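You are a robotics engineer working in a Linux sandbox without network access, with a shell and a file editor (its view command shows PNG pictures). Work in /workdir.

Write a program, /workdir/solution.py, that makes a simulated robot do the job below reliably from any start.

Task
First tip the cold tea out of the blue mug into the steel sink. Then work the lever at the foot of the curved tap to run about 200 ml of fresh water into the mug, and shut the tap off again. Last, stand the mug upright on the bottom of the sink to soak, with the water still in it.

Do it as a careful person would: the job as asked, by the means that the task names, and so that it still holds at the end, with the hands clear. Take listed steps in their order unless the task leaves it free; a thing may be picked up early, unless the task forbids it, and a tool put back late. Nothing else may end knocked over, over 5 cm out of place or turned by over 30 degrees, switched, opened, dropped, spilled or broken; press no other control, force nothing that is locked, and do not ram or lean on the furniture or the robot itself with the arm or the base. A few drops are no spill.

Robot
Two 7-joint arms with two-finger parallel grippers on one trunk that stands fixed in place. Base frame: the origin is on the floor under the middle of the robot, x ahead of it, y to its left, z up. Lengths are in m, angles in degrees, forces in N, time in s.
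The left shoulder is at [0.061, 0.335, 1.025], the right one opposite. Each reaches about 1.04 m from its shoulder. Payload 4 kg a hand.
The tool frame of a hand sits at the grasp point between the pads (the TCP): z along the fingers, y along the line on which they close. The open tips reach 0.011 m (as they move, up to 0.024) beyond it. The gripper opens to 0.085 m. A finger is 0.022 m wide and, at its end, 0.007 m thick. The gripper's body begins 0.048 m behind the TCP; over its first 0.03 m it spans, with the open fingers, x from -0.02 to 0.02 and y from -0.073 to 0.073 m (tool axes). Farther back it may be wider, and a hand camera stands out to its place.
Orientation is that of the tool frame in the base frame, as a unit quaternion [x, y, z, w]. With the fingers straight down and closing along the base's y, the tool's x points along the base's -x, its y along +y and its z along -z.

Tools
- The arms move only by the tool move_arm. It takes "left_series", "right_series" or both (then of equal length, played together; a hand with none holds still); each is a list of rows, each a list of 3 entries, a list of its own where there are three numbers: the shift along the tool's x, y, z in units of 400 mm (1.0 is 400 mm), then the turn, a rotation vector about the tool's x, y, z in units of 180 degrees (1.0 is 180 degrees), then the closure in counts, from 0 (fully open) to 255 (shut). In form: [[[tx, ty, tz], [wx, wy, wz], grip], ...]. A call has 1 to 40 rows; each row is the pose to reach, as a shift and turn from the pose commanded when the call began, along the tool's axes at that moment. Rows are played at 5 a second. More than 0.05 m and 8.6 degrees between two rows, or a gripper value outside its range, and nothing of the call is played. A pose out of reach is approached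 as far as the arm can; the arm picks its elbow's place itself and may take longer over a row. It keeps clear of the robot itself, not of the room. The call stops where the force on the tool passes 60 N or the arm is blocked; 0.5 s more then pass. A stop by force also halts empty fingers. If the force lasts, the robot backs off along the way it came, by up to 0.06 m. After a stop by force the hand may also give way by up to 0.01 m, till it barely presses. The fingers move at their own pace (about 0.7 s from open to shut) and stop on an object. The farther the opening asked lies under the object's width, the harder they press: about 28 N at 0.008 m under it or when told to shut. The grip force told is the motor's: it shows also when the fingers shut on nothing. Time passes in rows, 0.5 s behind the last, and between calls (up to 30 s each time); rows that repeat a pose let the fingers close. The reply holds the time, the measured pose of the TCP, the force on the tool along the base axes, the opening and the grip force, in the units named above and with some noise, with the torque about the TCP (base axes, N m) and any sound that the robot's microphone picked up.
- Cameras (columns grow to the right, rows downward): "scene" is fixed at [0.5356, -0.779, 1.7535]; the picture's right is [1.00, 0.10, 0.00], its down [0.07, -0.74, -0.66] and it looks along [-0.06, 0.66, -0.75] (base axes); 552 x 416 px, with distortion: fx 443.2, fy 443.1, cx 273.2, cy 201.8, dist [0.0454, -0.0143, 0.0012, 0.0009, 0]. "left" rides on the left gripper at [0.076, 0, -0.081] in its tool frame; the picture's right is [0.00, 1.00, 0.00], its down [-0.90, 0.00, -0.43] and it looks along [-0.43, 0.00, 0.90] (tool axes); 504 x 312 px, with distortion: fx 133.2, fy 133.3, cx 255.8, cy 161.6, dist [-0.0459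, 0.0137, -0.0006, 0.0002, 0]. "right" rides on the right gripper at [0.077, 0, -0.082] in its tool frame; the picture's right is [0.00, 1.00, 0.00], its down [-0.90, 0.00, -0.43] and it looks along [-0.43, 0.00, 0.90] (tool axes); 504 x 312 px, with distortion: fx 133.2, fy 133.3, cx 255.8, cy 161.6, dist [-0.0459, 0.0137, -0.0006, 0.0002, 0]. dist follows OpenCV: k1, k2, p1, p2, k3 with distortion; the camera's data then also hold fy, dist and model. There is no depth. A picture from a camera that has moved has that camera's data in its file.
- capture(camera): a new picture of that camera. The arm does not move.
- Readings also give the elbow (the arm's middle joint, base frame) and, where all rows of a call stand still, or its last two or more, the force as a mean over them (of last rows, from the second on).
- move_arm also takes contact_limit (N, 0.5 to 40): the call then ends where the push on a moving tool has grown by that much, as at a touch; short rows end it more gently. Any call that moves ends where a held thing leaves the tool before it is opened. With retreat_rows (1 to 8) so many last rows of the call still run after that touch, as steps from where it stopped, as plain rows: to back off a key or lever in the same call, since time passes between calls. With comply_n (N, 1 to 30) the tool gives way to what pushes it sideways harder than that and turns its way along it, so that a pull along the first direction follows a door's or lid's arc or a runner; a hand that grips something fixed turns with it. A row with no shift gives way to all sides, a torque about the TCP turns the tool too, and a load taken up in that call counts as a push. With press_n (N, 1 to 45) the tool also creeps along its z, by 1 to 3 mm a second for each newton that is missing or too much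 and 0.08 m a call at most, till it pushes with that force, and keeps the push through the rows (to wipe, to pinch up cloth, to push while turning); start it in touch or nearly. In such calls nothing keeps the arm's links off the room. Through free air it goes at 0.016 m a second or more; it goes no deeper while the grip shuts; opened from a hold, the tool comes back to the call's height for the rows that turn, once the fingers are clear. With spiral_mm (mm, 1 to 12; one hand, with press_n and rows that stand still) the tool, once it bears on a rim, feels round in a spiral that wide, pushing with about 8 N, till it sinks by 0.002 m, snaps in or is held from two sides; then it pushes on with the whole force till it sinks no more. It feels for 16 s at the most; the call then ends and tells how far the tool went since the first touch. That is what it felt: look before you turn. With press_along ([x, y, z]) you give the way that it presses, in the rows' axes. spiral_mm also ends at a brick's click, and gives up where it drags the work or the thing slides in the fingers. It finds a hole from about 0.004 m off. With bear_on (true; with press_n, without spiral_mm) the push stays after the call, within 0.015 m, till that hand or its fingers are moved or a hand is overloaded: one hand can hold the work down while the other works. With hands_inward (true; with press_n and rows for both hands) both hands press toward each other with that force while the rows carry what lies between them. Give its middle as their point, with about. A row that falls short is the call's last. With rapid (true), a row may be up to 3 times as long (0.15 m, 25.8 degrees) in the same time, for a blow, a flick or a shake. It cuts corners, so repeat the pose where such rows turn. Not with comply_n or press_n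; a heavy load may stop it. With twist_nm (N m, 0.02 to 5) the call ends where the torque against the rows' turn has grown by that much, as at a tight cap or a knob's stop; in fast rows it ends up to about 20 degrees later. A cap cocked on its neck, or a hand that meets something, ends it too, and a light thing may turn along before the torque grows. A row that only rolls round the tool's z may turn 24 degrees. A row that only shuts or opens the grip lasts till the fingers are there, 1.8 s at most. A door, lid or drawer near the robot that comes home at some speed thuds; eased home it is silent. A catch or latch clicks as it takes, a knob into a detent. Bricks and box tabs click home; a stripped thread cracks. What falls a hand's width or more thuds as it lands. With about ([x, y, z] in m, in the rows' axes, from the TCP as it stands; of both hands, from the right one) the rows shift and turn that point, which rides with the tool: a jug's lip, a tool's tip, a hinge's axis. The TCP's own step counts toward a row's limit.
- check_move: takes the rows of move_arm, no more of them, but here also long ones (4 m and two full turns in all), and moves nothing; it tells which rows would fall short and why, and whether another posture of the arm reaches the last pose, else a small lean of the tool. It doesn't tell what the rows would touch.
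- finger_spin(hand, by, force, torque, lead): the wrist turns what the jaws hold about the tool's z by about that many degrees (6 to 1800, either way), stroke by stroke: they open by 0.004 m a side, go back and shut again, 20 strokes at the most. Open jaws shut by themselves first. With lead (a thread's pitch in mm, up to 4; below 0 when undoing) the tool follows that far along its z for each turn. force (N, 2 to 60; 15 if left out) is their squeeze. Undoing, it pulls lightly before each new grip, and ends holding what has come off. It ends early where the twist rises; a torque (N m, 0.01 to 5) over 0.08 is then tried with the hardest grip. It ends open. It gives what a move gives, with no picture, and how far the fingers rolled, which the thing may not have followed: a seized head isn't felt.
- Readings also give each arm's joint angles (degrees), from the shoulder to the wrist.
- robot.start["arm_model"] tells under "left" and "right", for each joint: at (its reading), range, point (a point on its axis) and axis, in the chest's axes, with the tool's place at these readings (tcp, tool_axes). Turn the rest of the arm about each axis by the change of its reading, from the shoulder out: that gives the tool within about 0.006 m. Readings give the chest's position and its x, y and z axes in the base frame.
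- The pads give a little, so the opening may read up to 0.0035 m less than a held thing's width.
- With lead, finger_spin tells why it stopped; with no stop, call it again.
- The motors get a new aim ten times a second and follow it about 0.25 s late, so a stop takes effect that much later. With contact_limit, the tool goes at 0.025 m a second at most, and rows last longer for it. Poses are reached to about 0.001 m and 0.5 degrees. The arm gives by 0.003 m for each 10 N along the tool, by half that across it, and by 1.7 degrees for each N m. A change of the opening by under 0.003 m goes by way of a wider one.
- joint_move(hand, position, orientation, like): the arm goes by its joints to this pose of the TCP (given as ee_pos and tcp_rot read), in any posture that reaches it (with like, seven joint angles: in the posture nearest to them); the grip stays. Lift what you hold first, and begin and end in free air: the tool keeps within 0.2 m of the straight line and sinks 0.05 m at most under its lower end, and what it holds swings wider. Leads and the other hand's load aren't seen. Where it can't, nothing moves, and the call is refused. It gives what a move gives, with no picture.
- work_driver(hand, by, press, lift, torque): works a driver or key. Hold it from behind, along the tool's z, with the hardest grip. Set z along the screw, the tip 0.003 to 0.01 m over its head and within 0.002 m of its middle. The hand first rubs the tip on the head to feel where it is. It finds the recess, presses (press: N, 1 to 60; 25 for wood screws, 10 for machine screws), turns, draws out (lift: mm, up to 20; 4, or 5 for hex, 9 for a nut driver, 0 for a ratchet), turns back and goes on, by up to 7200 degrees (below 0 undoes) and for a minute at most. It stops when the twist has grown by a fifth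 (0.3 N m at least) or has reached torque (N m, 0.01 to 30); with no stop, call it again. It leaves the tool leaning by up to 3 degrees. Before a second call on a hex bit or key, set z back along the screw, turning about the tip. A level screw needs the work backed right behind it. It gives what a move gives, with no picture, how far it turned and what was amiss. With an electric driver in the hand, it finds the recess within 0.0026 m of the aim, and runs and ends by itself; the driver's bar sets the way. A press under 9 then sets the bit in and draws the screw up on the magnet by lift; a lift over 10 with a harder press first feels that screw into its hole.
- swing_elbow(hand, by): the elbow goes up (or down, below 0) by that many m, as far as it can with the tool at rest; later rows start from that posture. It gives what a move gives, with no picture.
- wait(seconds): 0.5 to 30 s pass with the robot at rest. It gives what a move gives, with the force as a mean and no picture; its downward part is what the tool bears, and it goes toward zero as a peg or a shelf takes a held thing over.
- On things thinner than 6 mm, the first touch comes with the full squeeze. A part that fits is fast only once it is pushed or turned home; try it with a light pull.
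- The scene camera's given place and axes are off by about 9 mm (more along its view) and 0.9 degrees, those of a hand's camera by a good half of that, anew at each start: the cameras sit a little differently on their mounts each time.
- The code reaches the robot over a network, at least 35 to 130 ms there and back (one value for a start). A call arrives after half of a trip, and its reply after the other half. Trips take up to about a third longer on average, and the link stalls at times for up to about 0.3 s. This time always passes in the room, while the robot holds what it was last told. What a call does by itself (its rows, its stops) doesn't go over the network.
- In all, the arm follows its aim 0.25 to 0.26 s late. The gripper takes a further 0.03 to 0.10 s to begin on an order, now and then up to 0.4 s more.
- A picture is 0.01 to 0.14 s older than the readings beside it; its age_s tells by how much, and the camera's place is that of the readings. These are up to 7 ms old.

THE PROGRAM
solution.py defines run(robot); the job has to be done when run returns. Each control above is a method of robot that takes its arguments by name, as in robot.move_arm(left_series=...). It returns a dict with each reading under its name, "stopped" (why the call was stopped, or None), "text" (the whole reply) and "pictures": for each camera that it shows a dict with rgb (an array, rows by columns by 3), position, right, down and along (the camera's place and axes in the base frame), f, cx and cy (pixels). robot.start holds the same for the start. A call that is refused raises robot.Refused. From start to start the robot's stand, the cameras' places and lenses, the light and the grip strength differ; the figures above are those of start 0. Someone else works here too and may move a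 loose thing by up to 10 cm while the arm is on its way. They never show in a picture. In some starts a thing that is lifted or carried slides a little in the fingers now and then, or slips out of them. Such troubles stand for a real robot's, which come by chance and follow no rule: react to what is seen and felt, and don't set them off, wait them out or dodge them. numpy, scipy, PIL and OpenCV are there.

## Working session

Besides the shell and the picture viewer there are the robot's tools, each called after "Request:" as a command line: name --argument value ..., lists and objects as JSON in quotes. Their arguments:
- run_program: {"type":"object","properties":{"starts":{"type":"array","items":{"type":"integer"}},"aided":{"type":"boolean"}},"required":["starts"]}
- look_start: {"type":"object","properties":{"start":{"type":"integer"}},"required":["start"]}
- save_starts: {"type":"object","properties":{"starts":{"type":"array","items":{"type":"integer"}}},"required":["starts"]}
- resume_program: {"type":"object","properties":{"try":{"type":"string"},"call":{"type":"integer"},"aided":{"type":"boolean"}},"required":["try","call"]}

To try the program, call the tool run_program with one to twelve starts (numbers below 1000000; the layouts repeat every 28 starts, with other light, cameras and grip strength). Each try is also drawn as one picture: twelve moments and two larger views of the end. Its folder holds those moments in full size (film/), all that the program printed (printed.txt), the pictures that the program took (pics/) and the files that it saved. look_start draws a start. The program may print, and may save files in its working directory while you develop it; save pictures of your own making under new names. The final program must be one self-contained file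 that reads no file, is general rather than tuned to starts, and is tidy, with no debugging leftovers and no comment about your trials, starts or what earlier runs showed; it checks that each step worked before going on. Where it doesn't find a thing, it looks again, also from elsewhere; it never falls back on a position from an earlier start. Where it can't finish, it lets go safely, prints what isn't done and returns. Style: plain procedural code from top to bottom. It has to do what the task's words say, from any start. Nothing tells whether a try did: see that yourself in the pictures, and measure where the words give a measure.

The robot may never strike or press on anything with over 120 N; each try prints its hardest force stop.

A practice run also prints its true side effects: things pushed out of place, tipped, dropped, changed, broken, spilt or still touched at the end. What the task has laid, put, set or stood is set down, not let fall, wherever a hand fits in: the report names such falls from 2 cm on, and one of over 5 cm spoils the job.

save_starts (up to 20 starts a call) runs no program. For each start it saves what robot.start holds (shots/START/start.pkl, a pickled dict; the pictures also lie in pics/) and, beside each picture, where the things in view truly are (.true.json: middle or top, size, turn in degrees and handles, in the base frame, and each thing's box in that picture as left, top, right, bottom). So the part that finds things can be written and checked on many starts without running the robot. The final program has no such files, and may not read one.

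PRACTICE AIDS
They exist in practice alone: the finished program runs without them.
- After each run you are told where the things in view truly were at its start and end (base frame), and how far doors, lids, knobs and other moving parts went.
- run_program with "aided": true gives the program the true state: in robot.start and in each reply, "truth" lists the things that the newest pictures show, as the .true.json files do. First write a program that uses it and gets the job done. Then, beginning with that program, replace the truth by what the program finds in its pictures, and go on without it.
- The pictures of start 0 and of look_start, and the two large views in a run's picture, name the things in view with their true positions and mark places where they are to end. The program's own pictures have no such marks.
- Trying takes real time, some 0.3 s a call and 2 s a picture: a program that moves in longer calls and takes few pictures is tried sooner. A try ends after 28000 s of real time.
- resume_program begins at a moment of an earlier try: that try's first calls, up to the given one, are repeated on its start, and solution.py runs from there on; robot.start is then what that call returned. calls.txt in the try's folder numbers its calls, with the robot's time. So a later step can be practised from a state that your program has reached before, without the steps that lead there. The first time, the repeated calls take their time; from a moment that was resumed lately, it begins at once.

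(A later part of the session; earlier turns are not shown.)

Request:
run_program --starts '[200,201,202,203,204,205,206,207,208,209,210,211]'

```text
start 200: the program ran to its end; ended at 171 s after 66 calls; force stops 0; side effects: none; picture: runs/013_start200/film.png
truly, at the start (base frame, m): mug middle [0.72, -0.218, 0.946], turned -90.0 degrees; sink bowl top [0.805, 0.17, 0.731], turned -90.0 degrees; printed tea towel middle [0.612, -0.088, 0.901]; bottle stopper middle [0.688, -0.335, 0.911], turned -92.0 degrees; chopping board middle [0.731, -0.233, 0.891], turned -95.0 degrees; beer bottle middle [0.758, -0.343, 1.011], turned -65.0 degrees
truly, at the end (base frame, m): mug middle [0.887, 0.15, 0.778], turned -37.0 degrees; sink bowl top [0.805, 0.17, 0.731], turned -90.0 degrees; tap spout middle [0.966, 0.048, 1.117], turned to 0.0 degrees (shut 0.0, open 85.0); printed tea towel middle [0.612, -0.088, 0.901]; tap lever middle [0.917, -0.021, 0.95], turned to 0.2 degrees (shut 0.0, open 28.0); plastic cup middle [0.582, 0.474, 0.901], turned -89.0 degrees; plastic cup middle [0.803, 0.476, 0.901], turned 5.0 degrees; beer bottle middle [0.758, -0.343, 1.011], turned -65.0 degrees; bottle stopper middle [0.688, -0.336, 0.911], turned -94.0 degrees; tall plastic cup middle [0.647, 0.541, 0.911], turned 83.0 degrees; plastic cup middle [0.902, 0.479, 0.901], turned 52.0 degrees; sponge middle [0.635, -0.6, 0.896]; spray trigger middle [0.895, -0.207, 1.127], turned to -0.0 degrees (shut 0.0, open 22.0); plastic cup middle [0.781, 0.549, 0.901], turned 177.0 degrees; chopping board middle [0.731, -0.233, 0.891], turned -95.0 degrees; microfibre cloth middle [0.926, -0.161, 0.905]
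truly, parts that move: tap spout turns from 0 (shut) to 85 (open) degrees: 0 at the start, 0 to 0 on the way, 0 at the end; tap lever turns from 0 (shut) to 28 (open) degrees: 0 at the start, 0 to 5 on the way, 0.2 at the end; spray trigger turns from 0 (shut) to 22 (open) degrees: -0 at the start, -0 to -0 on the way, -0 at the end
Done: the tap is shut and the mug stands in the sink with about 202 ml of water.

start 201: the program ran to its end; ended at 182 s after 67 calls; force stops 0; side effects: none; picture: runs/013_start201/film.png
truly, at the start (base frame, m): mug middle [0.67, -0.218, 0.946], turned -90.0 degrees; sink bowl top [0.755, 0.17, 0.731], turned -90.0 degrees; sponge middle [0.585, -0.6, 0.896]; plastic cup middle [0.532, 0.474, 0.901], turned -89.0 degrees; used plastic cup middle [0.65, -0.705, 0.944], turned -90.0 degrees; printed tea towel middle [0.562, -0.088, 0.901]; plastic cup middle [0.633, 0.474, 0.901], turned -42.0 degrees; sink plug middle [0.67, -0.6, 0.898], turned -90.0 degrees; tall plastic cup middle [0.52, 0.572, 0.911], turned 36.0 degrees; tall plastic cup middle [0.597, 0.541, 0.911], turned 83.0 degrees; bottle stopper middle [0.638, -0.335, 0.911], turned -92.0 degrees
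truly, at the end (base frame, m): mug middle [0.843, 0.145, 0.778], turned -33.0 degrees; sink bowl top [0.755, 0.17, 0.731], turned -90.0 degrees; tap spout middle [0.916, 0.048, 1.117], turned to 0.0 degrees (shut 0.0, open 85.0); printed tea towel middle [0.562, -0.088, 0.901]; tap lever middle [0.867, -0.021, 0.95], turned to 0.2 degrees (shut 0.0, open 28.0); plastic cup middle [0.633, 0.474, 0.901], turned -42.0 degrees; beer bottle middle [0.708, -0.343, 1.011], turned -65.0 degrees; plastic cup middle [0.753, 0.476, 0.901], turned 5.0 degrees; bottle stopper middle [0.638, -0.335, 0.911], turned -94.0 degrees; sponge middle [0.585, -0.6, 0.896]; tall plastic cup middle [0.597, 0.541, 0.911], turned 83.0 degrees; soap bottle cap middle [0.853, -0.327, 1.143], turned -67.0 degrees; plastic cup middle [0.731, 0.549, 0.901], turned 177.0 degrees; spray trigger middle [0.845, -0.207, 1.127], turned to -0.0 degrees (shut 0.0, open 22.0); chopping board middle [0.681, -0.233, 0.891], turned -95.0 degrees; microfibre cloth middle [0.876, -0.161, 0.905]
truly, parts that move: tap spout turns from 0 (shut) to 85 (open) degrees: 0 at the start, 0 to 0 on the way, 0 at the end; tap lever turns from 0 (shut) to 28 (open) degrees: 0 at the start, 0 to 4.8 on the way, 0.2 at the end; spray trigger turns from 0 (shut) to 22 (open) degrees: -0 at the start, -0 to -0 on the way, -0 at the end
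Done: the tap is shut and the mug stands in the sink with about 213 ml of water.

start 202: the program ran to its end; ended at 177 s after 67 calls; force stops 0; side effects: none; picture: runs/013_start202/film.png
truly, at the start (base frame, m): mug middle [0.67, -0.268, 0.946], turned -90.0 degrees; sink bowl top [0.755, 0.12, 0.731], turned -90.0 degrees; sponge middle [0.585, -0.65, 0.896]; plastic cup middle [0.532, 0.424, 0.901], turned -89.0 degrees; used plastic cup middle [0.585, -0.835, 0.944], turned -90.0 degrees; used plastic cup middle [0.65, -0.755, 0.944], turned -90.0 degrees
truly, at the end (base frame, m): mug middle [0.833, 0.098, 0.778], turned -37.0 degrees; sink bowl top [0.755, 0.12, 0.731], turned -90.0 degrees; tap spout middle [0.916, -0.002, 1.117], turned to 0.0 degrees (shut 0.0, open 85.0); printed tea towel middle [0.562, -0.138, 0.901]; tap lever middle [0.867, -0.071, 0.95], turned to 0.0 degrees (shut 0.0, open 28.0); plastic cup middle [0.633, 0.424, 0.901], turned -42.0 degrees; beer bottle middle [0.708, -0.393, 1.011], turned -65.0 degrees; plastic cup middle [0.532, 0.424, 0.901], turned -89.0 degrees; bottle stopper middle [0.638, -0.385, 0.911], turned -94.0 degrees; tall plastic cup middle [0.597, 0.491, 0.911], turned 83.0 degrees; soap bottle cap middle [0.853, -0.377, 1.143], turned -67.0 degrees; plastic cup middle [0.852, 0.429, 0.901], turned 52.0 degrees; spray trigger middle [0.845, -0.257, 1.127], turned to -0.0 degrees (shut 0.0, open 22.0); sponge middle [0.585, -0.65, 0.896]; chopping board middle [0.681, -0.283, 0.891], turned -95.0 degrees; microfibre cloth middle [0.876, -0.211, 0.905]
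truly, parts that move: spray trigger turns from 0 (shut) to 22 (open) degrees: -0 at the start, -0 to -0 on the way, -0 at the end; tap spout turns from 0 (shut) to 85 (open) degrees: 0 at the start, 0 to 0 on the way, 0 at the end; tap lever turns from 0 (shut) to 28 (open) degrees: 0 at the start, 0 to 4.6 on the way, 0 at the end
Done: the tap is shut and the mug stands in the sink with about 198 ml of water.

start 203: the program ran to its end; ended at 177 s after 66 calls; force stops 0; side effects: none; picture: runs/013_start203/film.png
truly, at the start (base frame, m): mug middle [0.72, -0.218, 0.946], turned -90.0 degrees; sink bowl top [0.805, 0.17, 0.731], turned -90.0 degrees; plastic cup middle [0.582, 0.474, 0.901], turned -89.0 degrees; printed tea towel middle [0.612, -0.088, 0.901]; sponge middle [0.635, -0.6, 0.896]; plastic cup middle [0.683, 0.474, 0.901], turned -42.0 degrees
truly, at the end (base frame, m): mug middle [0.882, 0.149, 0.778], turned -38.0 degrees; sink bowl top [0.805, 0.17, 0.731], turned -90.0 degrees; tap spout middle [0.966, 0.048, 1.117], turned to -0.0 degrees (shut 0.0, open 85.0); printed tea towel middle [0.612, -0.088, 0.901]; tap lever middle [0.917, -0.021, 0.95], turned to 0.1 degrees (shut 0.0, open 28.0); plastic cup middle [0.683, 0.474, 0.901], turned -42.0 degrees; plastic cup middle [0.582, 0.474, 0.901], turned -89.0 degrees; plastic cup middle [0.803, 0.476, 0.901], turned 5.0 degrees; beer bottle middle [0.758, -0.343, 1.011], turned -65.0 degrees; bottle stopper middle [0.688, -0.335, 0.911], turned -94.0 degrees; tall plastic cup middle [0.647, 0.541, 0.911], turned 83.0 degrees; plastic cup middle [0.902, 0.479, 0.901], turned 52.0 degrees; sponge middle [0.635, -0.6, 0.896]; spray trigger middle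 [0.895, -0.207, 1.127], turned to -0.0 degrees (shut 0.0, open 22.0); plastic cup middle [0.781, 0.549, 0.901], turned 177.0 degrees; chopping board middle [0.731, -0.233, 0.891], turned -95.0 degrees
truly, parts that move: tap spout turns from 0 (shut) to 85 (open) degrees: 0 at the start, 0 to 0 on the way, -0 at the end; tap lever turns from 0 (shut) to 28 (open) degrees: 0 at the start, 0 to 4.7 on the way, 0.1 at the end; spray trigger turns from 0 (shut) to 22 (open) degrees: -0 at the start, -0 to -0 on the way, -0 at the end
Done: the tap is shut and the mug stands in the sink with about 187 ml of water.

start 204: the program ran to its end; ended at 360 s after 176 calls; force stops 0; side effects: none; picture: runs/013_start204/film.png
truly, at the start (base frame, m): mug middle [0.67, -0.218, 0.946], turned -90.0 degrees; sink bowl top [0.755, 0.17, 0.731], turned -90.0 degrees; sponge middle [0.585, -0.6, 0.896]; used plastic cup middle [0.585, -0.785, 0.944], turned -90.0 degrees; used plastic cup middle [0.65, -0.705, 0.944], turned -90.0 degrees; printed tea towel middle [0.562, -0.088, 0.901]; sink plug middle [0.67, -0.6, 0.898], turned -90.0 degrees; bottle stopper middle [0.638, -0.335, 0.911], turned -92.0 degrees
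truly, at the end (base frame, m): mug middle [0.767, 0.203, 0.778], turned -29.0 degrees; sink bowl top [0.755, 0.17, 0.731], turned -90.0 degrees; printed tea towel middle [0.562, -0.088, 0.901]; tap spout middle [0.916, 0.048, 1.117], turned to 0.0 degrees (shut 0.0, open 85.0); tap lever middle [0.867, -0.021, 0.95], turned to 0.0 degrees (shut 0.0, open 28.0); beer bottle middle [0.708, -0.343, 1.011], turned -65.0 degrees; plastic cup middle [0.532, 0.474, 0.901], turned -89.0 degrees; bottle stopper middle [0.638, -0.335, 0.911], turned -94.0 degrees; plastic cup middle [0.753, 0.476, 0.901], turned 5.0 degrees; sponge middle [0.585, -0.6, 0.896]; soap bottle cap middle [0.853, -0.327, 1.143], turned -67.0 degrees; spray trigger middle [0.845, -0.207, 1.127], turned to -0.0 degrees (shut 0.0, open 22.0); plastic cup middle [0.852, 0.479, 0.901], turned 52.0 degrees
truly, parts that move: tap spout turns from 0 (shut) to 85 (open) degrees: 0 at the start, 0 to 0 on the way, 0 at the end; spray trigger turns from 0 (shut) to 22 (open) degrees: -0 at the start, -0 to -0 on the way, -0 at the end; tap lever turns from 0 (shut) to 28 (open) degrees: 0 at the start, 0 to 8 on the way, 0 at the end
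Trouble: the mug holds about 4 ml.
Trouble: the mug is no longer where it was seen.
Trouble: stopped in row 1 (left hand): the force on the tool changed by as much as was asked; the commanded pose now lies on the row's line, as far along as the tool got.
Trouble: stopped in row 1 (left hand): the force on the tool changed by as much as was asked; the commanded pose now lies on the row's line, as far along as the tool got.
Trouble: stopped in row 1 (left hand): the force on the tool changed by as much as was asked; the commanded pose now lies on the row's line, as far along as the tool got.
Trouble: stopped in row 1 (left hand): the force on the tool changed by as much as was asked; the commanded pose now lies on the row's line, as far along as the tool got.
Not done: running the water into the mug, standing the mug in the sink.

start 205: the program ran to its end; ended at 204 s after 85 calls; force stops 0; side effects: none; picture: runs/013_start205/film.png
truly, at the start (base frame, m): mug middle [0.67, -0.268, 0.946], turned -90.0 degrees; sink bowl top [0.755, 0.12, 0.731], turned -90.0 degrees; sponge middle [0.585, -0.65, 0.896]; printed tea towel middle [0.562, -0.138, 0.901]; used plastic cup middle [0.585, -0.835, 0.944], turned -90.0 degrees; used plastic cup middle [0.65, -0.755, 0.944], turned -90.0 degrees; bottle stopper middle [0.638, -0.385, 0.911], turned -92.0 degrees; plastic cup middle [0.532, 0.424, 0.901], turned -89.0 degrees; sink plug middle [0.67, -0.65, 0.898], turned -90.0 degrees
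truly, at the end (base frame, m): mug middle [0.837, 0.098, 0.778], turned -37.0 degrees; sink bowl top [0.755, 0.12, 0.731], turned -90.0 degrees; tap spout middle [0.916, -0.002, 1.117], turned to 0.0 degrees (shut 0.0, open 85.0); printed tea towel middle [0.562, -0.138, 0.901]; tap lever middle [0.867, -0.071, 0.95], turned to 0.2 degrees (shut 0.0, open 28.0); plastic cup middle [0.633, 0.424, 0.901], turned -42.0 degrees; beer bottle middle [0.708, -0.393, 1.011], turned -65.0 degrees; plastic cup middle [0.532, 0.424, 0.901], turned -89.0 degrees; bottle stopper middle [0.638, -0.385, 0.911], turned -94.0 degrees; soap bottle cap middle [0.853, -0.377, 1.143], turned -67.0 degrees; spray trigger middle [0.845, -0.257, 1.127], turned to -0.0 degrees (shut 0.0, open 22.0); sponge middle [0.585, -0.65, 0.896]; chopping board middle [0.681, -0.283, 0.891], turned -95.0 degrees; microfibre cloth middle [0.876, -0.211, 0.905]
truly, parts that move: spray trigger turns from 0 (shut) to 22 (open) degrees: -0 at the start, -0 to -0 on the way, -0 at the end; tap spout turns from 0 (shut) to 85 (open) degrees: 0 at the start, 0 to 0 on the way, 0 at the end; tap lever turns from 0 (shut) to 28 (open) degrees: 0 at the start, 0 to 4.8 on the way, 0.2 at the end
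Trouble: stopped in row 6 (left hand): the held thing left the tool; the commanded pose is now the measured one.
Done: the tap is shut and the mug stands in the sink with about 211 ml of water.

start 206: the program ran to its end; ended at 216 s after 82 calls; force stops 0; side effects: none; picture: runs/013_start206/film.png
truly, at the start (base frame, m): mug middle [0.72, -0.218, 0.946], turned -90.0 degrees; sink bowl top [0.805, 0.17, 0.731], turned -90.0 degrees; sponge middle [0.635, -0.6, 0.896]; used plastic cup middle [0.635, -0.785, 0.944], turned -90.0 degrees
truly, at the end (base frame, m): mug middle [0.888, 0.15, 0.778], turned -36.0 degrees; sink bowl top [0.805, 0.17, 0.731], turned -90.0 degrees; printed tea towel middle [0.612, -0.088, 0.901]; tap spout middle [0.966, 0.048, 1.117], turned to 0.0 degrees (shut 0.0, open 85.0); tap lever middle [0.917, -0.021, 0.95], turned to 0.0 degrees (shut 0.0, open 28.0); plastic cup middle [0.683, 0.474, 0.901], turned -42.0 degrees; plastic cup middle [0.582, 0.474, 0.901], turned -89.0 degrees; plastic cup middle [0.803, 0.476, 0.901], turned 5.0 degrees; beer bottle middle [0.758, -0.343, 1.011], turned -65.0 degrees; bottle stopper middle [0.688, -0.335, 0.911], turned -94.0 degrees; plastic cup middle [0.902, 0.479, 0.901], turned 52.0 degrees; sponge middle [0.635, -0.6, 0.896]; spray trigger middle [0.895, -0.207, 1.127], turned to -0.0 degrees (shut 0.0, open 22.0); chopping board middle [0.731, -0.233, 0.891], turned -95.0 degrees; tall plastic cup middle [0.57, 0.572, 0.911], turned 36.0 degrees
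truly, parts that move: tap spout turns from 0 (shut) to 85 (open) degrees: 0 at the start, 0 to 0 on the way, 0 at the end; spray trigger turns from 0 (shut) to 22 (open) degrees: -0 at the start, -0 to -0 on the way, -0 at the end; tap lever turns from 0 (shut) to 28 (open) degrees: 0 at the start, 0 to 4.9 on the way, 0 at the end; bucket handle turns from 0 (shut) to 214 (open) degrees: -0 at the start, -0 to -0 on the way, -0 at the end
Done: the tap is shut and the mug stands in the sink with about 209 ml of water.

start 207: the program ran to its end; ended at 180 s after 66 calls; force stops 0; side effects: none; picture: runs/013_start207/film.png
truly, at the start (base frame, m): mug middle [0.67, -0.218, 0.946], turned -90.0 degrees; sink bowl top [0.755, 0.17, 0.731], turned -90.0 degrees; plastic cup middle [0.532, 0.474, 0.901], turned -89.0 degrees; sponge middle [0.585, -0.6, 0.896]; used plastic cup middle [0.585, -0.785, 0.944], turned -90.0 degrees; printed tea towel middle [0.562, -0.088, 0.901]; used plastic cup middle [0.65, -0.705, 0.944], turned -90.0 degrees; tall plastic cup middle [0.52, 0.572, 0.911], turned 36.0 degrees; tall plastic cup middle [0.596, 0.542, 0.911], turned 83.0 degrees; sink plug middle [0.67, -0.6, 0.898], turned -90.0 degrees
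truly, at the end (base frame, m): mug middle [0.836, 0.15, 0.778], turned -37.0 degrees; sink bowl top [0.755, 0.17, 0.731], turned -90.0 degrees; printed tea towel middle [0.562, -0.088, 0.901]; tap spout middle [0.916, 0.048, 1.117], turned to 0.0 degrees (shut 0.0, open 85.0); tap lever middle [0.867, -0.02, 0.95], turned to 0.1 degrees (shut 0.0, open 28.0); beer bottle middle [0.708, -0.343, 1.011], turned -65.0 degrees; bottle stopper middle [0.638, -0.335, 0.911], turned -94.0 degrees; sponge middle [0.585, -0.6, 0.896]; soap bottle cap middle [0.853, -0.327, 1.143], turned -67.0 degrees; spray trigger middle [0.845, -0.206, 1.127], turned to -0.0 degrees (shut 0.0, open 22.0); chopping board middle [0.681, -0.233, 0.891], turned -95.0 degrees; microfibre cloth middle [0.876, -0.161, 0.905]
truly, parts that move: tap spout turns from 0 (shut) to 85 (open) degrees: 0 at the start, 0 to 0 on the way, 0 at the end; tap lever turns from 0 (shut) to 28 (open) degrees: 0 at the start, 0 to 4.7 on the way, 0.1 at the end; spray trigger turns from 0 (shut) to 22 (open) degrees: -0 at the start, -0 to -0 on the way, -0 at the end
Done: the tap is shut and the mug stands in the sink with about 185 ml of water.

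start 208: the program ran to its end; ended at 180 s after 67 calls; force stops 0; side effects: none; picture: runs/013_start208/film.png
truly, at the start (base frame, m): mug middle [0.67, -0.268, 0.946], turned -90.0 degrees; sink bowl top [0.755, 0.12, 0.731], turned -90.0 degrees; plastic cup middle [0.532, 0.424, 0.901], turned -89.0 degrees; sponge middle [0.585, -0.65, 0.896]; printed tea towel middle [0.562, -0.138, 0.901]; tall plastic cup middle [0.597, 0.491, 0.911], turned 83.0 degrees; tall plastic cup middle [0.52, 0.522, 0.911], turned 36.0 degrees; used plastic cup middle [0.585, -0.835, 0.944], turned -90.0 degrees; used plastic cup middle [0.65, -0.755, 0.944], turned -90.0 degrees; bottle stopper middle [0.638, -0.385, 0.911], turned -92.0 degrees; sink plug middle [0.67, -0.65, 0.898], turned -90.0 degrees
truly, at the end (base frame, m): mug middle [0.845, 0.097, 0.778], turned -37.0 degrees; sink bowl top [0.755, 0.12, 0.731], turned -90.0 degrees; tap spout middle [0.916, -0.002, 1.117], turned to 0.0 degrees (shut 0.0, open 85.0); printed tea towel middle [0.562, -0.138, 0.901]; tap lever middle [0.867, -0.071, 0.95], turned to 0.0 degrees (shut 0.0, open 28.0); beer bottle middle [0.708, -0.393, 1.011], turned -65.0 degrees; bottle stopper middle [0.638, -0.385, 0.911], turned -94.0 degrees; soap bottle cap middle [0.853, -0.377, 1.143], turned -67.0 degrees; spray trigger middle [0.845, -0.257, 1.127], turned to -0.0 degrees (shut 0.0, open 22.0); sponge middle [0.585, -0.65, 0.896]; chopping board middle [0.681, -0.283, 0.891], turned -95.0 degrees; microfibre cloth middle [0.876, -0.211, 0.905]
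truly, parts that move: spray trigger turns from 0 (shut) to 22 (open) degrees: -0 at the start, -0 to -0 on the way, -0 at the end; tap spout turns from 0 (shut) to 85 (open) degrees: 0 at the start, 0 to 0 on the way, 0 at the end; tap lever turns from 0 (shut) to 28 (open) degrees: 0 at the start, 0 to 4.7 on the way, 0 at the end
Done: the tap is shut and the mug stands in the sink with about 203 ml of water.

start 209: the program ran to its end; ended at 179 s after 66 calls; force stops 0; side effects: none; picture: runs/013_start209/film.png
truly, at the start (base frame, m): mug middle [0.72, -0.218, 0.946], turned -90.0 degrees; sink bowl top [0.805, 0.17, 0.731], turned -90.0 degrees; sponge middle [0.635, -0.6, 0.896]; plastic cup middle [0.582, 0.474, 0.901], turned -89.0 degrees; printed tea towel middle [0.612, -0.088, 0.901]; used plastic cup middle [0.635, -0.785, 0.944], turned -90.0 degrees; used plastic cup middle [0.7, -0.705, 0.944], turned -90.0 degrees
truly, at the end (base frame, m): mug middle [0.889, 0.149, 0.778], turned -37.0 degrees; sink bowl top [0.805, 0.17, 0.731], turned -90.0 degrees; tap spout middle [0.966, 0.048, 1.117], turned to 0.0 degrees (shut 0.0, open 85.0); printed tea towel middle [0.612, -0.088, 0.901]; tap lever middle [0.917, -0.02, 0.95], turned to 0.0 degrees (shut 0.0, open 28.0); plastic cup middle [0.582, 0.474, 0.901], turned -89.0 degrees; beer bottle middle [0.758, -0.343, 1.011], turned -65.0 degrees; bottle stopper middle [0.688, -0.335, 0.911], turned -94.0 degrees; sponge middle [0.635, -0.6, 0.896]; spray trigger middle [0.895, -0.206, 1.127], turned to -0.0 degrees (shut 0.0, open 22.0); chopping board middle [0.731, -0.233, 0.891], turned -95.0 degrees; microfibre cloth middle [0.926, -0.161, 0.905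]
truly, parts that move: tap spout turns from 0 (shut) to 85 (open) degrees: 0 at the start, 0 to 0 on the way, 0 at the end; spray trigger turns from 0 (shut) to 22 (open) degrees: -0 at the start, -0 to -0 on the way, -0 at the end; tap lever turns from 0 (shut) to 28 (open) degrees: 0 at the start, 0 to 4.9 on the way, 0 at the end
Done: the tap is shut and the mug stands in the sink with about 190 ml of water.

start 210: the program ran to its end; ended at 201 s after 74 calls; force stops 0; side effects: none; picture: runs/013_start210/film.png
truly, at the start (base frame, m): mug middle [0.67, -0.218, 0.946], turned -90.0 degrees; sink bowl top [0.755, 0.17, 0.731], turned -90.0 degrees; printed tea towel middle [0.562, -0.088, 0.901]; plastic cup middle [0.532, 0.474, 0.901], turned -89.0 degrees; sponge middle [0.585, -0.6, 0.896]; used plastic cup middle [0.585, -0.785, 0.944], turned -90.0 degrees; plastic cup middle [0.633, 0.474, 0.901], turned -42.0 degrees; used plastic cup middle [0.65, -0.705, 0.944], turned -90.0 degrees
truly, at the end (base frame, m): mug middle [0.851, 0.148, 0.778], turned -35.0 degrees; sink bowl top [0.755, 0.17, 0.731], turned -90.0 degrees; tap spout middle [0.916, 0.048, 1.117], turned to 0.0 degrees (shut 0.0, open 85.0); printed tea towel middle [0.562, -0.088, 0.901]; tap lever middle [0.867, -0.021, 0.95], turned to 0.0 degrees (shut 0.0, open 28.0); plastic cup middle [0.633, 0.474, 0.901], turned -42.0 degrees; plastic cup middle [0.532, 0.474, 0.901], turned -89.0 degrees; beer bottle middle [0.708, -0.343, 1.011], turned -65.0 degrees; bottle stopper middle [0.638, -0.335, 0.911], turned -94.0 degrees; sponge middle [0.585, -0.6, 0.896]; tall plastic cup middle [0.597, 0.541, 0.911], turned 83.0 degrees; soap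 bottle cap middle [0.853, -0.327, 1.143], turned -67.0 degrees; plastic cup middle [0.852, 0.479, 0.901], turned 52.0 degrees; spray trigger middle [0.845, -0.207, 1.127], turned to -0.0 degrees (shut 0.0, open 22.0); chopping board middle [0.681, -0.233, 0.891], turned -95.0 degrees; microfibre cloth middle [0.876, -0.161, 0.905]
truly, parts that move: tap spout turns from 0 (shut) to 85 (open) degrees: 0 at the start, 0 to 0 on the way, 0 at the end; tap lever turns from 0 (shut) to 28 (open) degrees: 0 at the start, 0 to 4.8 on the way, 0 at the end; spray trigger turns from 0 (shut) to 22 (open) degrees: -0 at the start, -0 to -0 on the way, -0 at the end
Done: the tap is shut and the mug stands in the sink with about 211 ml of water.

start 211: the program ran to its end; ended at 178 s after 66 calls; force stops 0; side effects: none; picture: runs/013_start211/film.png
truly, at the start (base frame, m): mug middle [0.67, -0.268, 0.946], turned -90.0 degrees; sink bowl top [0.755, 0.12, 0.731], turned -90.0 degrees; sponge middle [0.585, -0.65, 0.896]; printed tea towel middle [0.562, -0.138, 0.901]; used plastic cup middle [0.585, -0.835, 0.944], turned -90.0 degrees; used plastic cup middle [0.65, -0.755, 0.944], turned -90.0 degrees; bottle stopper middle [0.638, -0.385, 0.911], turned -92.0 degrees; sink plug middle [0.67, -0.65, 0.898], turned -90.0 degrees
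truly, at the end (base frame, m): mug middle [0.84, 0.099, 0.778], turned -37.0 degrees; sink bowl top [0.755, 0.12, 0.731], turned -90.0 degrees; tap spout middle [0.916, -0.002, 1.117], turned to -0.0 degrees (shut 0.0, open 85.0); printed tea towel middle [0.562, -0.138, 0.901]; tap lever middle [0.867, -0.071, 0.95], turned to 0.3 degrees (shut 0.0, open 28.0); beer bottle middle [0.708, -0.393, 1.011], turned -65.0 degrees; plastic cup middle [0.532, 0.424, 0.901], turned -89.0 degrees; bottle stopper middle [0.638, -0.385, 0.911], turned -94.0 degrees; soap bottle cap middle [0.853, -0.377, 1.143], turned -67.0 degrees; spray trigger middle [0.845, -0.257, 1.127], turned to -0.0 degrees (shut 0.0, open 22.0); sponge middle [0.585, -0.65, 0.896]; chopping board middle [0.681, -0.283, 0.891], turned -95.0 degrees; microfibre cloth middle [0.876, -0.211, 0.905]
truly, parts that move: spray trigger turns from 0 (shut) to 22 (open) degrees: -0 at the start, -0 to -0 on the way, -0 at the end; tap spout turns from 0 (shut) to 85 (open) degrees: 0 at the start, 0 to 0 on the way, -0 at the end; tap lever turns from 0 (shut) to 28 (open) degrees: 0 at the start, 0 to 4.9 on the way, 0.3 at the end
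Done: the tap is shut and the mug stands in the sink with about 200 ml of water.
```

```bash
cd /workdir && grep -v capture runs/013_start204/log.txt | cut -c1-170 | sed -n '1,175p'
```

```text
   0.0 #1 joint_move right [0.4496, -0.4198, 1.2399] F [0.2, 0.5, 0.1] M [0.0, -0.06, 0.0] 0.0851 [31, -18, 53, 95, -20, 66, 53]  
  10.4 #2 move_arm right [0.4497, -0.4199, 1.2397] F [0.5, 0.2, -0.3] M [0.04, 0.0, 0.01] 0.0851 [31, -18, 53, 95, -20, 66, 53]  
  11.1 #4 joint_move left [0.47, 0.0798, 1.2196] F [-0.2, -1.0, -0.6] M [0.01, 0.0, 0.03] 0.085 [47, 0, -6, 91, 39, 64, -62]  
  22.5 #5 move_arm left [0.4701, 0.0798, 1.2194] F [0.5, 1.2, -0.5] M [0.02, 0.01, 0.01] 0.085 [47, 0, -6, 91, 39, 64, -62]  
  23.2 fit -> ([ 0.0045 -0.0078  0.0061], 0.9167)
  23.2 fit -> ([-0.0043 -0.0017  0.0078], 0.9286)
  23.2 fit -> ([ 0.7483 -0.0261  0.8902  4.0117 -0.0103  0.0278 -0.0079 -0.0018  0.0066  0.0042], 0.5375)
  23.2 #7 joint_move left [0.5764, 0.0381, 1.1772] F [0.4, -0.7, 0.0] M [-0.01, -0.01, 0.01] 0.085 [23, 12, 12, 88, 131, -51, -112]  
  35.3 #8 move_arm left [0.5763, 0.0379, 1.1773] F [0.3, 0.1, -0.3] M [0.01, 0.0, 0.04] 0.085 [23, 12, 12, 88, 131, -51, -112]  
  36.0 fit -> ([ 0.7535 -0.0229  0.895   3.2152  0.0129  0.0222  0.0088  0.0071  0.0008  0.0093], 0.4278)
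  36.0 find_stream -> [0.0497 0.1674 0.071 ]
  36.0 #10 move_arm left [0.6042, -0.0312, 1.1251] F [0.4, 0.4, 0.1] M [-0.02, 0.01, -0.02] 0.085 [25, 22, 9, 85, 126, -46, -107]  
  38.0 #11 move_arm left [0.6042, -0.0311, 1.1252] F [-0.6, 1.0, 0.0] M [0.03, 0.0, 0.03] 0.085 [25, 22, 9, 85, 126, -46, -107]  
  38.7 search_mug -> [ 0.6634 -0.2022  1.006 ]
  38.7 #13 move_arm right [0.4497, -0.4199, 1.2398] F [-0.2, 0.9, 0.2] M [0.0, -0.02, -0.03] 0.0851 [32, -18, 54, 95, -20, 66, 53]  
  39.7 handle_azimuth -> -90
  39.7 #15 move_arm left [0.6276, -0.1357, 1.0311] F [1.2, -0.2, 0.8] M [0.02, 0.06, -0.02] 0.085 [28, 35, -1, 85, 113, -28, -94]  
  41.1 #16 move_arm left [0.6271, -0.136, 1.0304] F [-1.0, 0.1, -0.5] M [0.02, 0.0, 0.01] 0.085 [28, 35, -2, 85, 112, -28, -93]  
  41.9 fit -> ([ 0.6677 -0.2006  0.9949], 0.8333)
  41.9 #18 move_arm left [0.6435, -0.1559, 1.0027] F [-0.5, -0.4, -0.8] M [-0.02, 0.01, 0.01] 0.085 [28, 40, -2, 82, 111, -26, -92]  
  44.4 #19 move_arm left [0.6435, -0.1555, 1.0032] F [0.5, -0.1, -0.5] M [0.0, 0.0, -0.01] 0.085 [28, 40, -2, 82, 111, -26, -92]  
  45.2 fit -> ([ 0.6685 -0.2006  0.9939], 0.8958)
  45.2 #21 move_arm left [0.6679, -0.1983, 0.9675] F [-1.2, 0.0, 0.0] M [-0.04, 0.02, 0.05] 0.085 [32, 47, -1, 74, 111, -25, -94]  
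  48.3 #22 move_arm left [0.6682, -0.1979, 0.968] F [1.2, 1.6, 0.2] M [0.02, -0.02, -0.03] 0.0778 [32, 47, -1, 74, 111, -25, -94]  
  49.6 grasp_mug -> ([ 0.6671 -0.1979  0.9679], rot[-61.8  36.    0. ])
  49.6 #23 move_arm left [0.6678, -0.1989, 1.0431] F [-0.8, 0.1, -5.4] M [0.06, 0.03, 0.03] 0.0778 [36, 42, 7, 68, 121, -33, -110]  
  51.4 #24 move_arm left [0.6679, -0.1988, 1.0433] F [-0.1, 0.5, -4.6] M [0.03, 0.01, 0.0] 0.0778 [36, 42, 7, 68, 121, -33, -110]  
  52.1 fit -> ([ 0.6689 -0.202   1.0687], 0.6667)
  52.1 inspect_mug -> ([ 0.0225  0.0005 -0.0123], True)
  52.1 #26 move_arm left [0.739, 0.1498, 0.9714] F [1.6, -0.2, -5.3] M [-0.01, 0.07, -0.01] 0.0778 [45, 40, 32, 108, -14, -24, -13]  
  58.2 #27 move_arm left [0.739, 0.1494, 0.9714] F [1.2, 0.8, -4.8] M [0.03, 0.07, -0.03] 0.0778 [44, 40, 32, 108, -14, -24, -13]  
  59.0 fit -> ([0.738  0.1495 0.9976], 0.8229)
  59.0 inspect_mug -> ([ 0.0231 -0.0001 -0.0124], True)
  59.0 #29 move_arm left [0.7391, 0.1494, 0.9717] F [0.1, -0.3, -4.0] M [0.07, 0.09, -0.03] 0.0778 [35, 39, 16, 110, -26, -34, -40]  
  61.9 #30 move_arm left [0.7391, 0.1492, 0.9715] F [0.0, 0.2, -2.8] M [0.09, 0.08, -0.01] 0.0778 [22, 38, -3, 109, -34, -40, -85]  
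  66.5 #31 move_arm left [0.7396, 0.1502, 0.9716] F [0.1, 0.7, -3.4] M [0.01, 0.04, 0.0] 0.0778 [11, 40, -18, 109, -37, -45, -119]  
  72.3 weigh -> 308.04
  72.3 #33 move_arm left [0.7381, 0.1492, 0.9712] F [-0.7, 0.5, -2.6] M [0.0, 0.02, 0.02] 0.0778 [45, 42, 32, 111, -16, -31, -13]  
  77.0 #34 move_arm left [0.7383, 0.1495, 0.9715] F [0.0, -0.4, -3.5] M [-0.03, 0.03, -0.02] 0.0778 [45, 42, 32, 111, -16, -31, -13]  
  77.8 fit -> ([0.7355 0.1495 0.9984], 0.8854)
  77.8 inspect_mug -> ([ 0.0239  0.0002 -0.0126], False)
  77.8 #36 joint_move right [0.5814, -0.0015, 1.1996] F [0.3, -0.2, -0.5] M [-0.01, 0.02, 0.03] 0.0851 [39, 19, -17, 76, 53, 63, -68]  
  85.0 #37 move_arm right [0.7421, -0.0116, 1.065] F [-0.1, -0.1, -0.1] M [0.02, 0.0, 0.05] 0.0525 [30, 38, -12, 70, 59, 45, -70]  
  87.0 #38 move_arm right [0.7874, -0.014, 1.0273] F [-1.0, 0.3, 0.1] M [0.0, 0.01, -0.01] 0.0525 [28, 45, -11, 65, 59, 42, -68]  
  90.7 #39 move_arm right [0.7874, -0.0135, 1.0273] F [0.2, 2.3, 0.0] M [-0.03, 0.01, 0.12] 0.0218 [28, 45, -11, 64, 59, 42, -68]  
  92.6 take_lever -> ([ 0.7874 -0.0135  1.0273], rot[-3.3 39.6 -4.3])
  92.6 #40 move_arm left [0.7384, 0.1495, 0.9715] F [0.3, -0.4, -2.6] M [0.02, 0.05, -0.02] 0.0778 [45, 42, 32, 111, -16, -31, -13]  
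  93.4 fit -> ([0.7356 0.1496 0.9986], 0.8854)
  93.4 inspect_mug -> ([ 0.0241  0.0001 -0.0127], False)
  93.4 #42 move_arm left [0.7968, 0.1464, 0.9392] F [-0.3, -0.3, -3.3] M [-0.01, 0.07, 0.01] 0.0778 [28, 47, 20, 102, 6, -35, -19]  
 115.6 weigh -> 296.82
 115.6 #44 move_arm right [0.7806, -0.0136, 1.0191] F [1.4, 4.8, 0.2] M [-0.06, -0.02, -0.2] 0.0218 [33, 43, -4, 72, 68, 36, -82]  
 119.2 weigh -> 297.84
 121.7 weigh -> 289.68
 124.2 weigh -> 312.12
 126.8 weigh -> 324.36
 126.8 #49 move_arm right [0.787, -0.0136, 1.0275] F [-2.2, 1.5, 1.1] M [-0.02, 0.07, 0.03] 0.0213 [29, 45, -11, 64, 59, 42, -68]  
 127.8 #50 move_arm right [0.7879, -0.0135, 1.0285] F [0.7, 1.0, -1.1] M [0.09, -0.05, 0.06] 0.0213 [27, 46, -14, 60, 54, 47, -61] stopped in row 8 (right hand): the forc
 131.1 weigh -> 278.46
 139.6 weigh -> 291.72
 148.2 weigh -> 299.88
 148.2 #54 move_arm right [0.7781, -0.0134, 1.0161] F [-2.0, 2.9, 2.1] M [0.08, -0.03, -0.06] 0.0216 [37, 43, 3, 76, 72, 32, -90]  
 152.1 weigh -> 289.68
 154.7 weigh -> 306.
 157.3 weigh -> 304.98
 159.8 weigh -> 315.18
 159.8 #59 move_arm right [0.7869, -0.0134, 1.0278] F [-5.3, 2.3, 0.3] M [0.04, 0.05, 0.0] 0.0216 [30, 44, -8, 65, 57, 41, -68]  
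 161.0 #60 move_arm right [0.7876, -0.0134, 1.0285] F [-3.4, 1.7, 1.8] M [-0.13, 0.1, -0.21] 0.0211 [28, 46, -11, 60, 53, 45, -62] stopped in row 8 (right hand): the forc
 164.1 weigh -> 308.04
 172.7 weigh -> 311.1
 181.2 weigh -> 299.88
 181.2 #64 move_arm right [0.7756, -0.0138, 1.0112] F [-2.0, 2.0, 2.3] M [-0.04, -0.06, -0.04] 0.0217 [43, 43, 13, 79, 72, 26, -96]  
 185.2 weigh -> 282.54
 187.7 weigh -> 306.
 190.3 weigh -> 292.74
 192.8 weigh -> 319.26
 192.8 #69 move_arm right [0.7866, -0.0137, 1.0264] F [-2.6, 2.4, 1.2] M [-0.28, 0.04, -0.15] 0.0217 [32, 44, -4, 66, 53, 39, -67]  
 194.0 #70 move_arm right [0.7876, -0.0134, 1.0277] F [-3.3, 1.2, 1.6] M [-0.11, 0.07, -0.19] 0.0217 [31, 45, -6, 62, 50, 42, -61] stopped in row 6 (right hand): the forc
 196.8 weigh -> 294.78
 205.4 weigh -> 298.86
 214.1 weigh -> 301.92
 214.1 #74 move_arm right [0.7883, -0.0136, 1.0273] F [0.6, -0.1, 0.1] M [0.03, -0.01, -0.02] 0.0519 [30, 45, -6, 62, 50, 42, -62]  
 216.1 #75 move_arm right [0.7446, -0.0121, 1.0654] F [-0.1, -0.7, 0.5] M [0.01, -0.01, -0.01] 0.0519 [33, 38, -6, 68, 50, 44, -63]  
 218.4 #76 move_arm right [0.5881, -0.0058, 1.2036] F [0.0, 0.8, -1.0] M [-0.02, -0.02, -0.03] 0.0519 [42, 19, -9, 74, 46, 62, -62]  
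 220.2 #77 joint_move right [0.4507, -0.4198, 1.2402] F [-0.1, 0.1, 0.2] M [0.03, 0.0, 0.0] 0.0519 [32, -18, 54, 95, -20, 66, 52]  
 226.7 #78 move_arm left [0.8, 0.1629, 0.8871] F [-0.2, -0.9, -2.5] M [0.0, 0.04, 0.0] 0.0778 [24, 48, 15, 94, 10, -14, -22]  
 228.1 #79 move_arm left [0.8009, 0.1634, 0.8013] F [-0.7, 0.6, -1.7] M [0.03, 0.09, -0.01] 0.0778 [24, 58, 16, 94, 6, -23, -21] stopped in row 32 (left hand): the force 
 234.9 #80 move_arm left [0.8007, 0.1634, 0.8016] F [-0.3, -0.4, 0.1] M [0.01, 0.01, 0.0] 0.0851 [24, 57, 16, 94, 6, -24, -21]  
 236.3 #81 move_arm left [0.7287, 0.1738, 0.8555] F [-1.1, 0.2, -0.1] M [0.03, -0.01, -0.02] 0.0851 [28, 46, 18, 109, 5, -28, -19]  
 238.2 #82 move_arm left [0.6022, 0.1578, 1.0962] F [0.9, 0.1, -0.1] M [0.02, -0.03, 0.01] 0.0851 [24, 8, 12, 126, 27, -22, -22]  
 240.6 #83 joint_move left [0.5821, 0.0434, 1.1822] F [0.4, 0.4, -0.3] M [-0.03, 0.01, -0.01] 0.0851 [22, 13, 13, 87, 130, -54, -110]  
 246.5 #84 move_arm left [0.6027, -0.0326, 1.1243] F [0.3, -0.7, 1.1] M [0.02, -0.02, 0.01] 0.0851 [24, 22, 7, 85, 128, -46, -108]  
 247.7 #85 move_arm left [0.6025, -0.0321, 1.1244] F [-0.5, -0.9, -0.3] M [0.01, -0.03, -0.02] 0.0851 [24, 22, 7, 85, 128, -45, -108]  
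 248.5 search_mug -> None
 248.5 #87 move_arm left [0.6292, 0.0683, 1.1153] F [0.0, 1.2, 0.6] M [0.02, -0.02, -0.01] 0.0851 [5, 28, 4, 83, 117, -64, -82]  
 250.2 #88 move_arm left [0.6296, 0.0686, 1.1152] F [-0.1, 0.3, -0.1] M [0.02, 0.01, 0.0] 0.0851 [5, 28, 4, 83, 117, -64, -82]  
 250.9 search_mug -> None
 250.9 #90 move_arm left [0.7128, 0.1606, 0.9651] F [0.4, 0.2, -0.2] M [0.05, 0.01, 0.02] 0.0851 [40, 38, 31, 117, 4, -36, -23]  
 254.1 #91 move_arm left [0.7127, 0.1603, 0.9649] F [0.4, 0.3, 0.7] M [0.0, -0.04, 0.0] 0.0851 [40, 38, 31, 117, 4, -36, -23]  
 254.8 search_mug -> [0.8016 0.1561 0.838 ]
 254.8 #93 move_arm right [0.4507, -0.4197, 1.2402] F [-0.1, -0.4, -0.2] M [0.0, 0.01, -0.01] 0.0852 [32, -18, 54, 95, -20, 66, 52]  
 256.1 handle_azimuth -> -30
 256.1 #95 move_arm left [0.7258, 0.1662, 0.8653] F [0.1, 0.4, 0.5] M [0.0, -0.02, 0.0] 0.0851 [32, 46, 24, 109, 10, -27, -26]  
 257.3 #96 move_arm left [0.7259, 0.1667, 0.866] F [-0.3, -0.2, -0.1] M [-0.01, 0.0, -0.01] 0.0851 [32, 46, 24, 109, 10, -27, -26]  
 258.1 fit -> ([0.8078 0.1497 0.8531], 0.0938)
 258.1 #98 move_arm left [0.7258, 0.1666, 0.866] F [-0.5, 0.2, 0.3] M [0.0, 0.0, 0.0] 0.0851 [32, 46, 24, 109, 10, -27, -26]  
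 259.6 #99 move_arm left [0.6557, 0.1781, 0.9182] F [0.7, 0.0, -1.3] M [-0.01, 0.0, -0.01] 0.0851 [38, 34, 28, 122, 10, -27, -24]  
 261.6 #100 move_arm left [0.6043, 0.1588, 1.0935] F [-0.5, -0.2, -0.6] M [0.0, -0.02, -0.01] 0.0851 [32, 9, 22, 126, 31, -24, -27]  
 264.1 #101 joint_move left [0.583, 0.0437, 1.182] F [0.1, 0.9, 0.6] M [0.0, 0.0, 0.0] 0.0851 [20, 13, 12, 87, 130, -53, -110]  
 270.6 #102 move_arm left [0.6018, -0.0342, 1.1241] F [-1.2, 0.5, 0.9] M [0.05, -0.02, 0.03] 0.0851 [26, 22, 8, 85, 127, -45, -107]  
 271.8 #103 move_arm left [0.6021, -0.0332, 1.1238] F [0.6, 0.1, 0.1] M [0.0, 0.01, 0.0] 0.0851 [25, 22, 8, 86, 127, -45, -107]  
 272.6 search_mug -> None
 272.6 #105 move_arm left [0.6279, 0.071, 1.1149] F [-0.2, 0.4, 0.0] M [-0.05, -0.04, -0.01] 0.0851 [5, 27, 6, 84, 116, -64, -81]  
 273.9 #106 move_arm left [0.6279, 0.071, 1.1147] F [-0.3, 0.0, -0.2] M [-0.01, -0.02, 0.02] 0.0851 [5, 27, 6, 84, 116, -64, -81]  
 274.7 search_mug -> None
 274.7 #108 move_arm left [0.7127, 0.1605, 0.9647] F [0.1, 0.8, 0.4] M [0.0, -0.01, 0.0] 0.0851 [40, 38, 31, 117, 4, -36, -23]  
 277.9 #109 move_arm left [0.7131, 0.16, 0.9651] F [-0.8, -0.5, 0.7] M [0.01, 0.0, -0.02] 0.0851 [40, 38, 31, 117, 4, -36, -23]  
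 278.6 search_mug -> [0.7506 0.2073 0.838 ]
 278.6 #111 move_arm right [0.4507, -0.4197, 1.2402] F [-0.1, 0.4, 0.1] M [0.04, 0.04, -0.02] 0.0852 [32, -18, 54, 95, -20, 66, 52]  
 279.5 handle_azimuth -> -30
 279.5 #113 move_arm left [0.6775, 0.2183, 0.8661] F [3.3, -3.1, 4.0] M [0.05, 0.54, 0.1] 0.0851 [29, 42, 25, 121, 15, -36, -26]  
 280.9 #114 move_arm left [0.6777, 0.2183, 0.8655] F [3.9, -1.5, 4.1] M [0.04, 0.5, 0.14] 0.0851 [29, 42, 25, 121, 15, -36, -26]  
 281.7 fit -> ([0.7483 0.2104 0.8317], 0.8333)
 281.7 #116 move_arm left [0.6776, 0.2195, 0.8655] F [1.3, -0.2, 4.0] M [0.06, 0.44, -0.05] 0.0851 [28, 42, 24, 121, 15, -36, -26] stopped in row 1 (left hand): the force
 282.9 #117 move_arm left [0.6776, 0.2193, 0.8653] F [3.3, 0.7, 4.9] M [0.02, 0.54, -0.03] 0.0851 [28, 42, 24, 121, 15, -35, -26]  
 284.1 #118 move_arm left [0.6036, 0.2293, 0.9173] F [0.0, 0.3, -0.1] M [-0.01, -0.02, 0.0] 0.0851 [32, 30, 27, 133, 14, -36, -22]  
 286.0 #119 move_arm left [0.6002, 0.1581, 1.093] F [0.2, -0.4, 0.1] M [-0.02, -0.03, 0.0] 0.0851 [33, 9, 23, 127, 28, -25, -24]  
 288.1 #120 joint_move left [0.5827, 0.0434, 1.182] F [0.4, 0.3, 0.0] M [-0.01, 0.05, 0.0] 0.0851 [20, 13, 11, 87, 131, -53, -110]  
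 294.0 #121 move_arm left [0.6041, -0.0317, 1.1258] F [0.0, 0.7, -0.4] M [-0.03, -0.01, -0.02] 0.0851 [25, 22, 8, 85, 128, -45, -108]  
 295.9 #122 move_arm left [0.6034, -0.033, 1.1245] F [0.6, 0.3, 0.0] M [0.0, 0.0, -0.02] 0.0851 [25, 22, 8, 85, 127, -45, -108]  
 297.8 search_mug -> None
 297.8 #124 move_arm left [0.6278, 0.0718, 1.1162] F [-0.2, 0.2, 0.2] M [0.05, -0.01, 0.02] 0.0851 [5, 27, 5, 83, 116, -65, -82]  
 299.1 #125 move_arm left [0.628, 0.0722, 1.1158] F [-0.1, -0.2, -0.5] M [0.0, -0.01, -0.04] 0.0851 [5, 27, 5, 83, 116, -65, -82]  
 299.9 search_mug -> None
 299.9 #127 move_arm left [0.7129, 0.1603, 0.9638] F [0.1, -0.2, 0.0] M [-0.01, -0.04, 0.02] 0.0851 [40, 38, 31, 117, 5, -36, -23]  
 303.1 #128 move_arm left [0.7125, 0.1603, 0.9647] F [0.7, 0.0, 0.7] M [0.03, -0.02, 0.01] 0.0851 [40, 38, 31, 117, 4, -36, -23]  
 303.9 search_mug -> [0.7506 0.2073 0.838 ]
 303.9 #130 move_arm right [0.4506, -0.4196, 1.2401] F [0.6, -0.1, -0.4] M [-0.02, 0.01, 0.01] 0.0852 [32, -18, 54, 95, -20, 66, 52]  
 304.7 handle_azimuth -> -30
 304.7 #132 move_arm left [0.6759, 0.2175, 0.8667] F [4.7, -1.8, 2.4] M [0.11, 0.39, 0.1] 0.0851 [29, 42, 25, 121, 15, -36, -26]  
 306.1 #133 move_arm left [0.6758, 0.2178, 0.8663] F [4.8, -2.1, 2.7] M [0.04, 0.41, 0.22] 0.0851 [29, 42, 25, 121, 15, -35, -26]  
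 306.9 fit -> ([0.7483 0.2101 0.8316], 0.8229)
 306.9 #135 move_arm left [0.6748, 0.2184, 0.866] F [0.7, 0.0, 4.1] M [0.1, 0.3, 0.04] 0.0851 [29, 42, 24, 121, 15, -34, -26] stopped in row 1 (left hand): the force on t
 308.1 #136 move_arm left [0.6749, 0.2179, 0.8671] F [3.5, -1.4, 5.1] M [0.02, 0.52, 0.19] 0.0851 [29, 42, 25, 121, 15, -35, -26]  
 309.2 #137 move_arm left [0.6038, 0.2302, 0.9186] F [0.3, -1.0, -0.3] M [0.01, 0.04, -0.01] 0.0851 [32, 30, 27, 133, 14, -36, -22]  
 311.2 #138 move_arm left [0.5995, 0.1592, 1.0927] F [0.5, 0.2, 0.0] M [0.0, -0.02, 0.0] 0.0851 [34, 9, 24, 128, 28, -26, -24]  
 313.1 #139 joint_move left [0.5829, 0.0435, 1.1815] F [-0.1, -0.6, 0.7] M [-0.04, 0.04, 0.01] 0.0851 [22, 14, 13, 86, 130, -54, -110]  
 319.0 #140 move_arm left [0.6033, -0.0313, 1.1245] F [0.1, 0.4, 0.4] M [-0.02, 0.01, 0.01] 0.0851 [25, 22, 8, 85, 128, -45, -108]  
 320.3 #141 move_arm left [0.6032, -0.031, 1.125] F [0.2, -1.5, -0.8] M [0.01, -0.01, 0.04] 0.0851 [25, 22, 8, 85, 128, -45, -108]  
 321.1 search_mug -> None
 321.1 #143 move_arm left [0.6269, 0.0701, 1.1156] F [-0.1, -0.4, -0.6] M [0.0, 0.04, -0.03] 0.0851 [5, 27, 4, 83, 117, -64, -82]  
 322.4 #144 move_arm left [0.6269, 0.0704, 1.1151] F [0.3, 0.0, 0.5] M [0.0, 0.01, -0.02] 0.0851 [5, 27, 5, 83, 117, -64, -82]  
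 323.2 search_mug -> None
 323.2 #146 move_arm left [0.7129, 0.1602, 0.9647] F [0.3, -0.2, 0.0] M [0.02, 0.0, 0.02] 0.0851 [40, 38, 31, 117, 4, -36, -23]  
 326.4 #147 move_arm left [0.7126, 0.1603, 0.965] F [0.5, 0.6, -0.5] M [0.0, -0.02, 0.01] 0.0851 [41, 38, 32, 117, 4, -36, -23]  
 327.1 search_mug -> [0.7506 0.2073 0.838 ]
 327.1 #149 move_arm right [0.4507, -0.4196, 1.2402] F [0.3, -0.1, -0.8] M [0.03, 0.0, 0.02] 0.0852 [32, -18, 54, 95, -20, 66, 52]  
 328.0 handle_azimuth -> -30
 328.0 #151 move_arm left [0.6778, 0.2198, 0.8665] F [0.3, 1.4, 0.4] M [-0.01, 0.07, -0.06] 0.0851 [29, 42, 26, 121, 16, -36, -27]  
 329.5 #152 move_arm left [0.6777, 0.2193, 0.8664] F [0.8, -0.5, 0.5] M [-0.02, 0.03, 0.02] 0.0851 [29, 42, 26, 121, 16, -36, -27]  
 330.3 fit -> ([0.7483 0.2103 0.8318], 0.8438)
 330.3 #154 move_arm left [0.6815, 0.2201, 0.863] F [1.5, -0.2, 2.9] M [0.01, 0.3, 0.0] 0.0851 [29, 43, 25, 120, 16, -36, -27] stopped in row 1 (left hand): the force on 
 331.8 #155 move_arm left [0.6815, 0.2199, 0.863] F [1.6, 1.4, 1.8] M [-0.02, 0.2, -0.05] 0.0851 [28, 43, 25, 120, 16, -36, -27]  
 332.9 #156 move_arm left [0.6072, 0.2296, 0.9142] F [-0.7, -0.5, -0.1] M [0.0, -0.01, 0.04] 0.0851 [32, 31, 28, 133, 14, -37, -23]  
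 334.8 #157 move_arm left [0.5999, 0.1585, 1.0926] F [0.0, -0.6, 0.8] M [0.01, 0.0, -0.01] 0.0851 [33, 9, 23, 127, 30, -25, -26]  
 336.8 #158 joint_move left [0.5827, 0.0437, 1.1822] F [0.6, 0.2, -1.1] M [0.04, 0.01, 0.01] 0.0851 [21, 13, 13, 87, 130, -54, -110]  
 342.6 #159 move_arm left [0.6032, -0.032, 1.124] F [0.1, -0.3, 0.9] M [0.02, -0.01, 0.0] 0.0851 [24, 22, 7, 85, 127, -45, -107]  
 343.8 #160 move_arm left [0.6028, -0.0316, 1.1242] F [-1.0, -0.7, -0.4] M [0.02, 0.0, -0.01] 0.0851 [24, 22, 7, 86, 127, -45, -107]  
 344.6 search_mug -> None
 344.6 #162 move_arm left [0.628, 0.0705, 1.1164] F [0.0, 0.1, -0.2] M [-0.03, 0.01, -0.01] 0.0851 [5, 27, 5, 83, 117, -64, -82]  
 346.0 #163 move_arm left [0.6279, 0.0702, 1.1162] F [-0.4, 0.5, -0.4] M [-0.03, 0.04, -0.03] 0.0851 [5, 27, 5, 83, 117, -64, -82]  
 346.8 search_mug -> None
 346.8 #165 move_arm left [0.7115, 0.1601, 0.9644] F [0.0, -0.2, 0.3] M [0.0, -0.01, 0.04] 0.0851 [40, 38, 31, 117, 5, -36, -23]  
 350.0 #166 move_arm left [0.712, 0.1601, 0.9646] F [-0.1, 0.5, 0.1] M [-0.03, 0.02, 0.04] 0.0851 [40, 38, 32, 117, 4, -36, -23]  
 350.7 search_mug -> [0.7506 0.2073 0.838 ]
```

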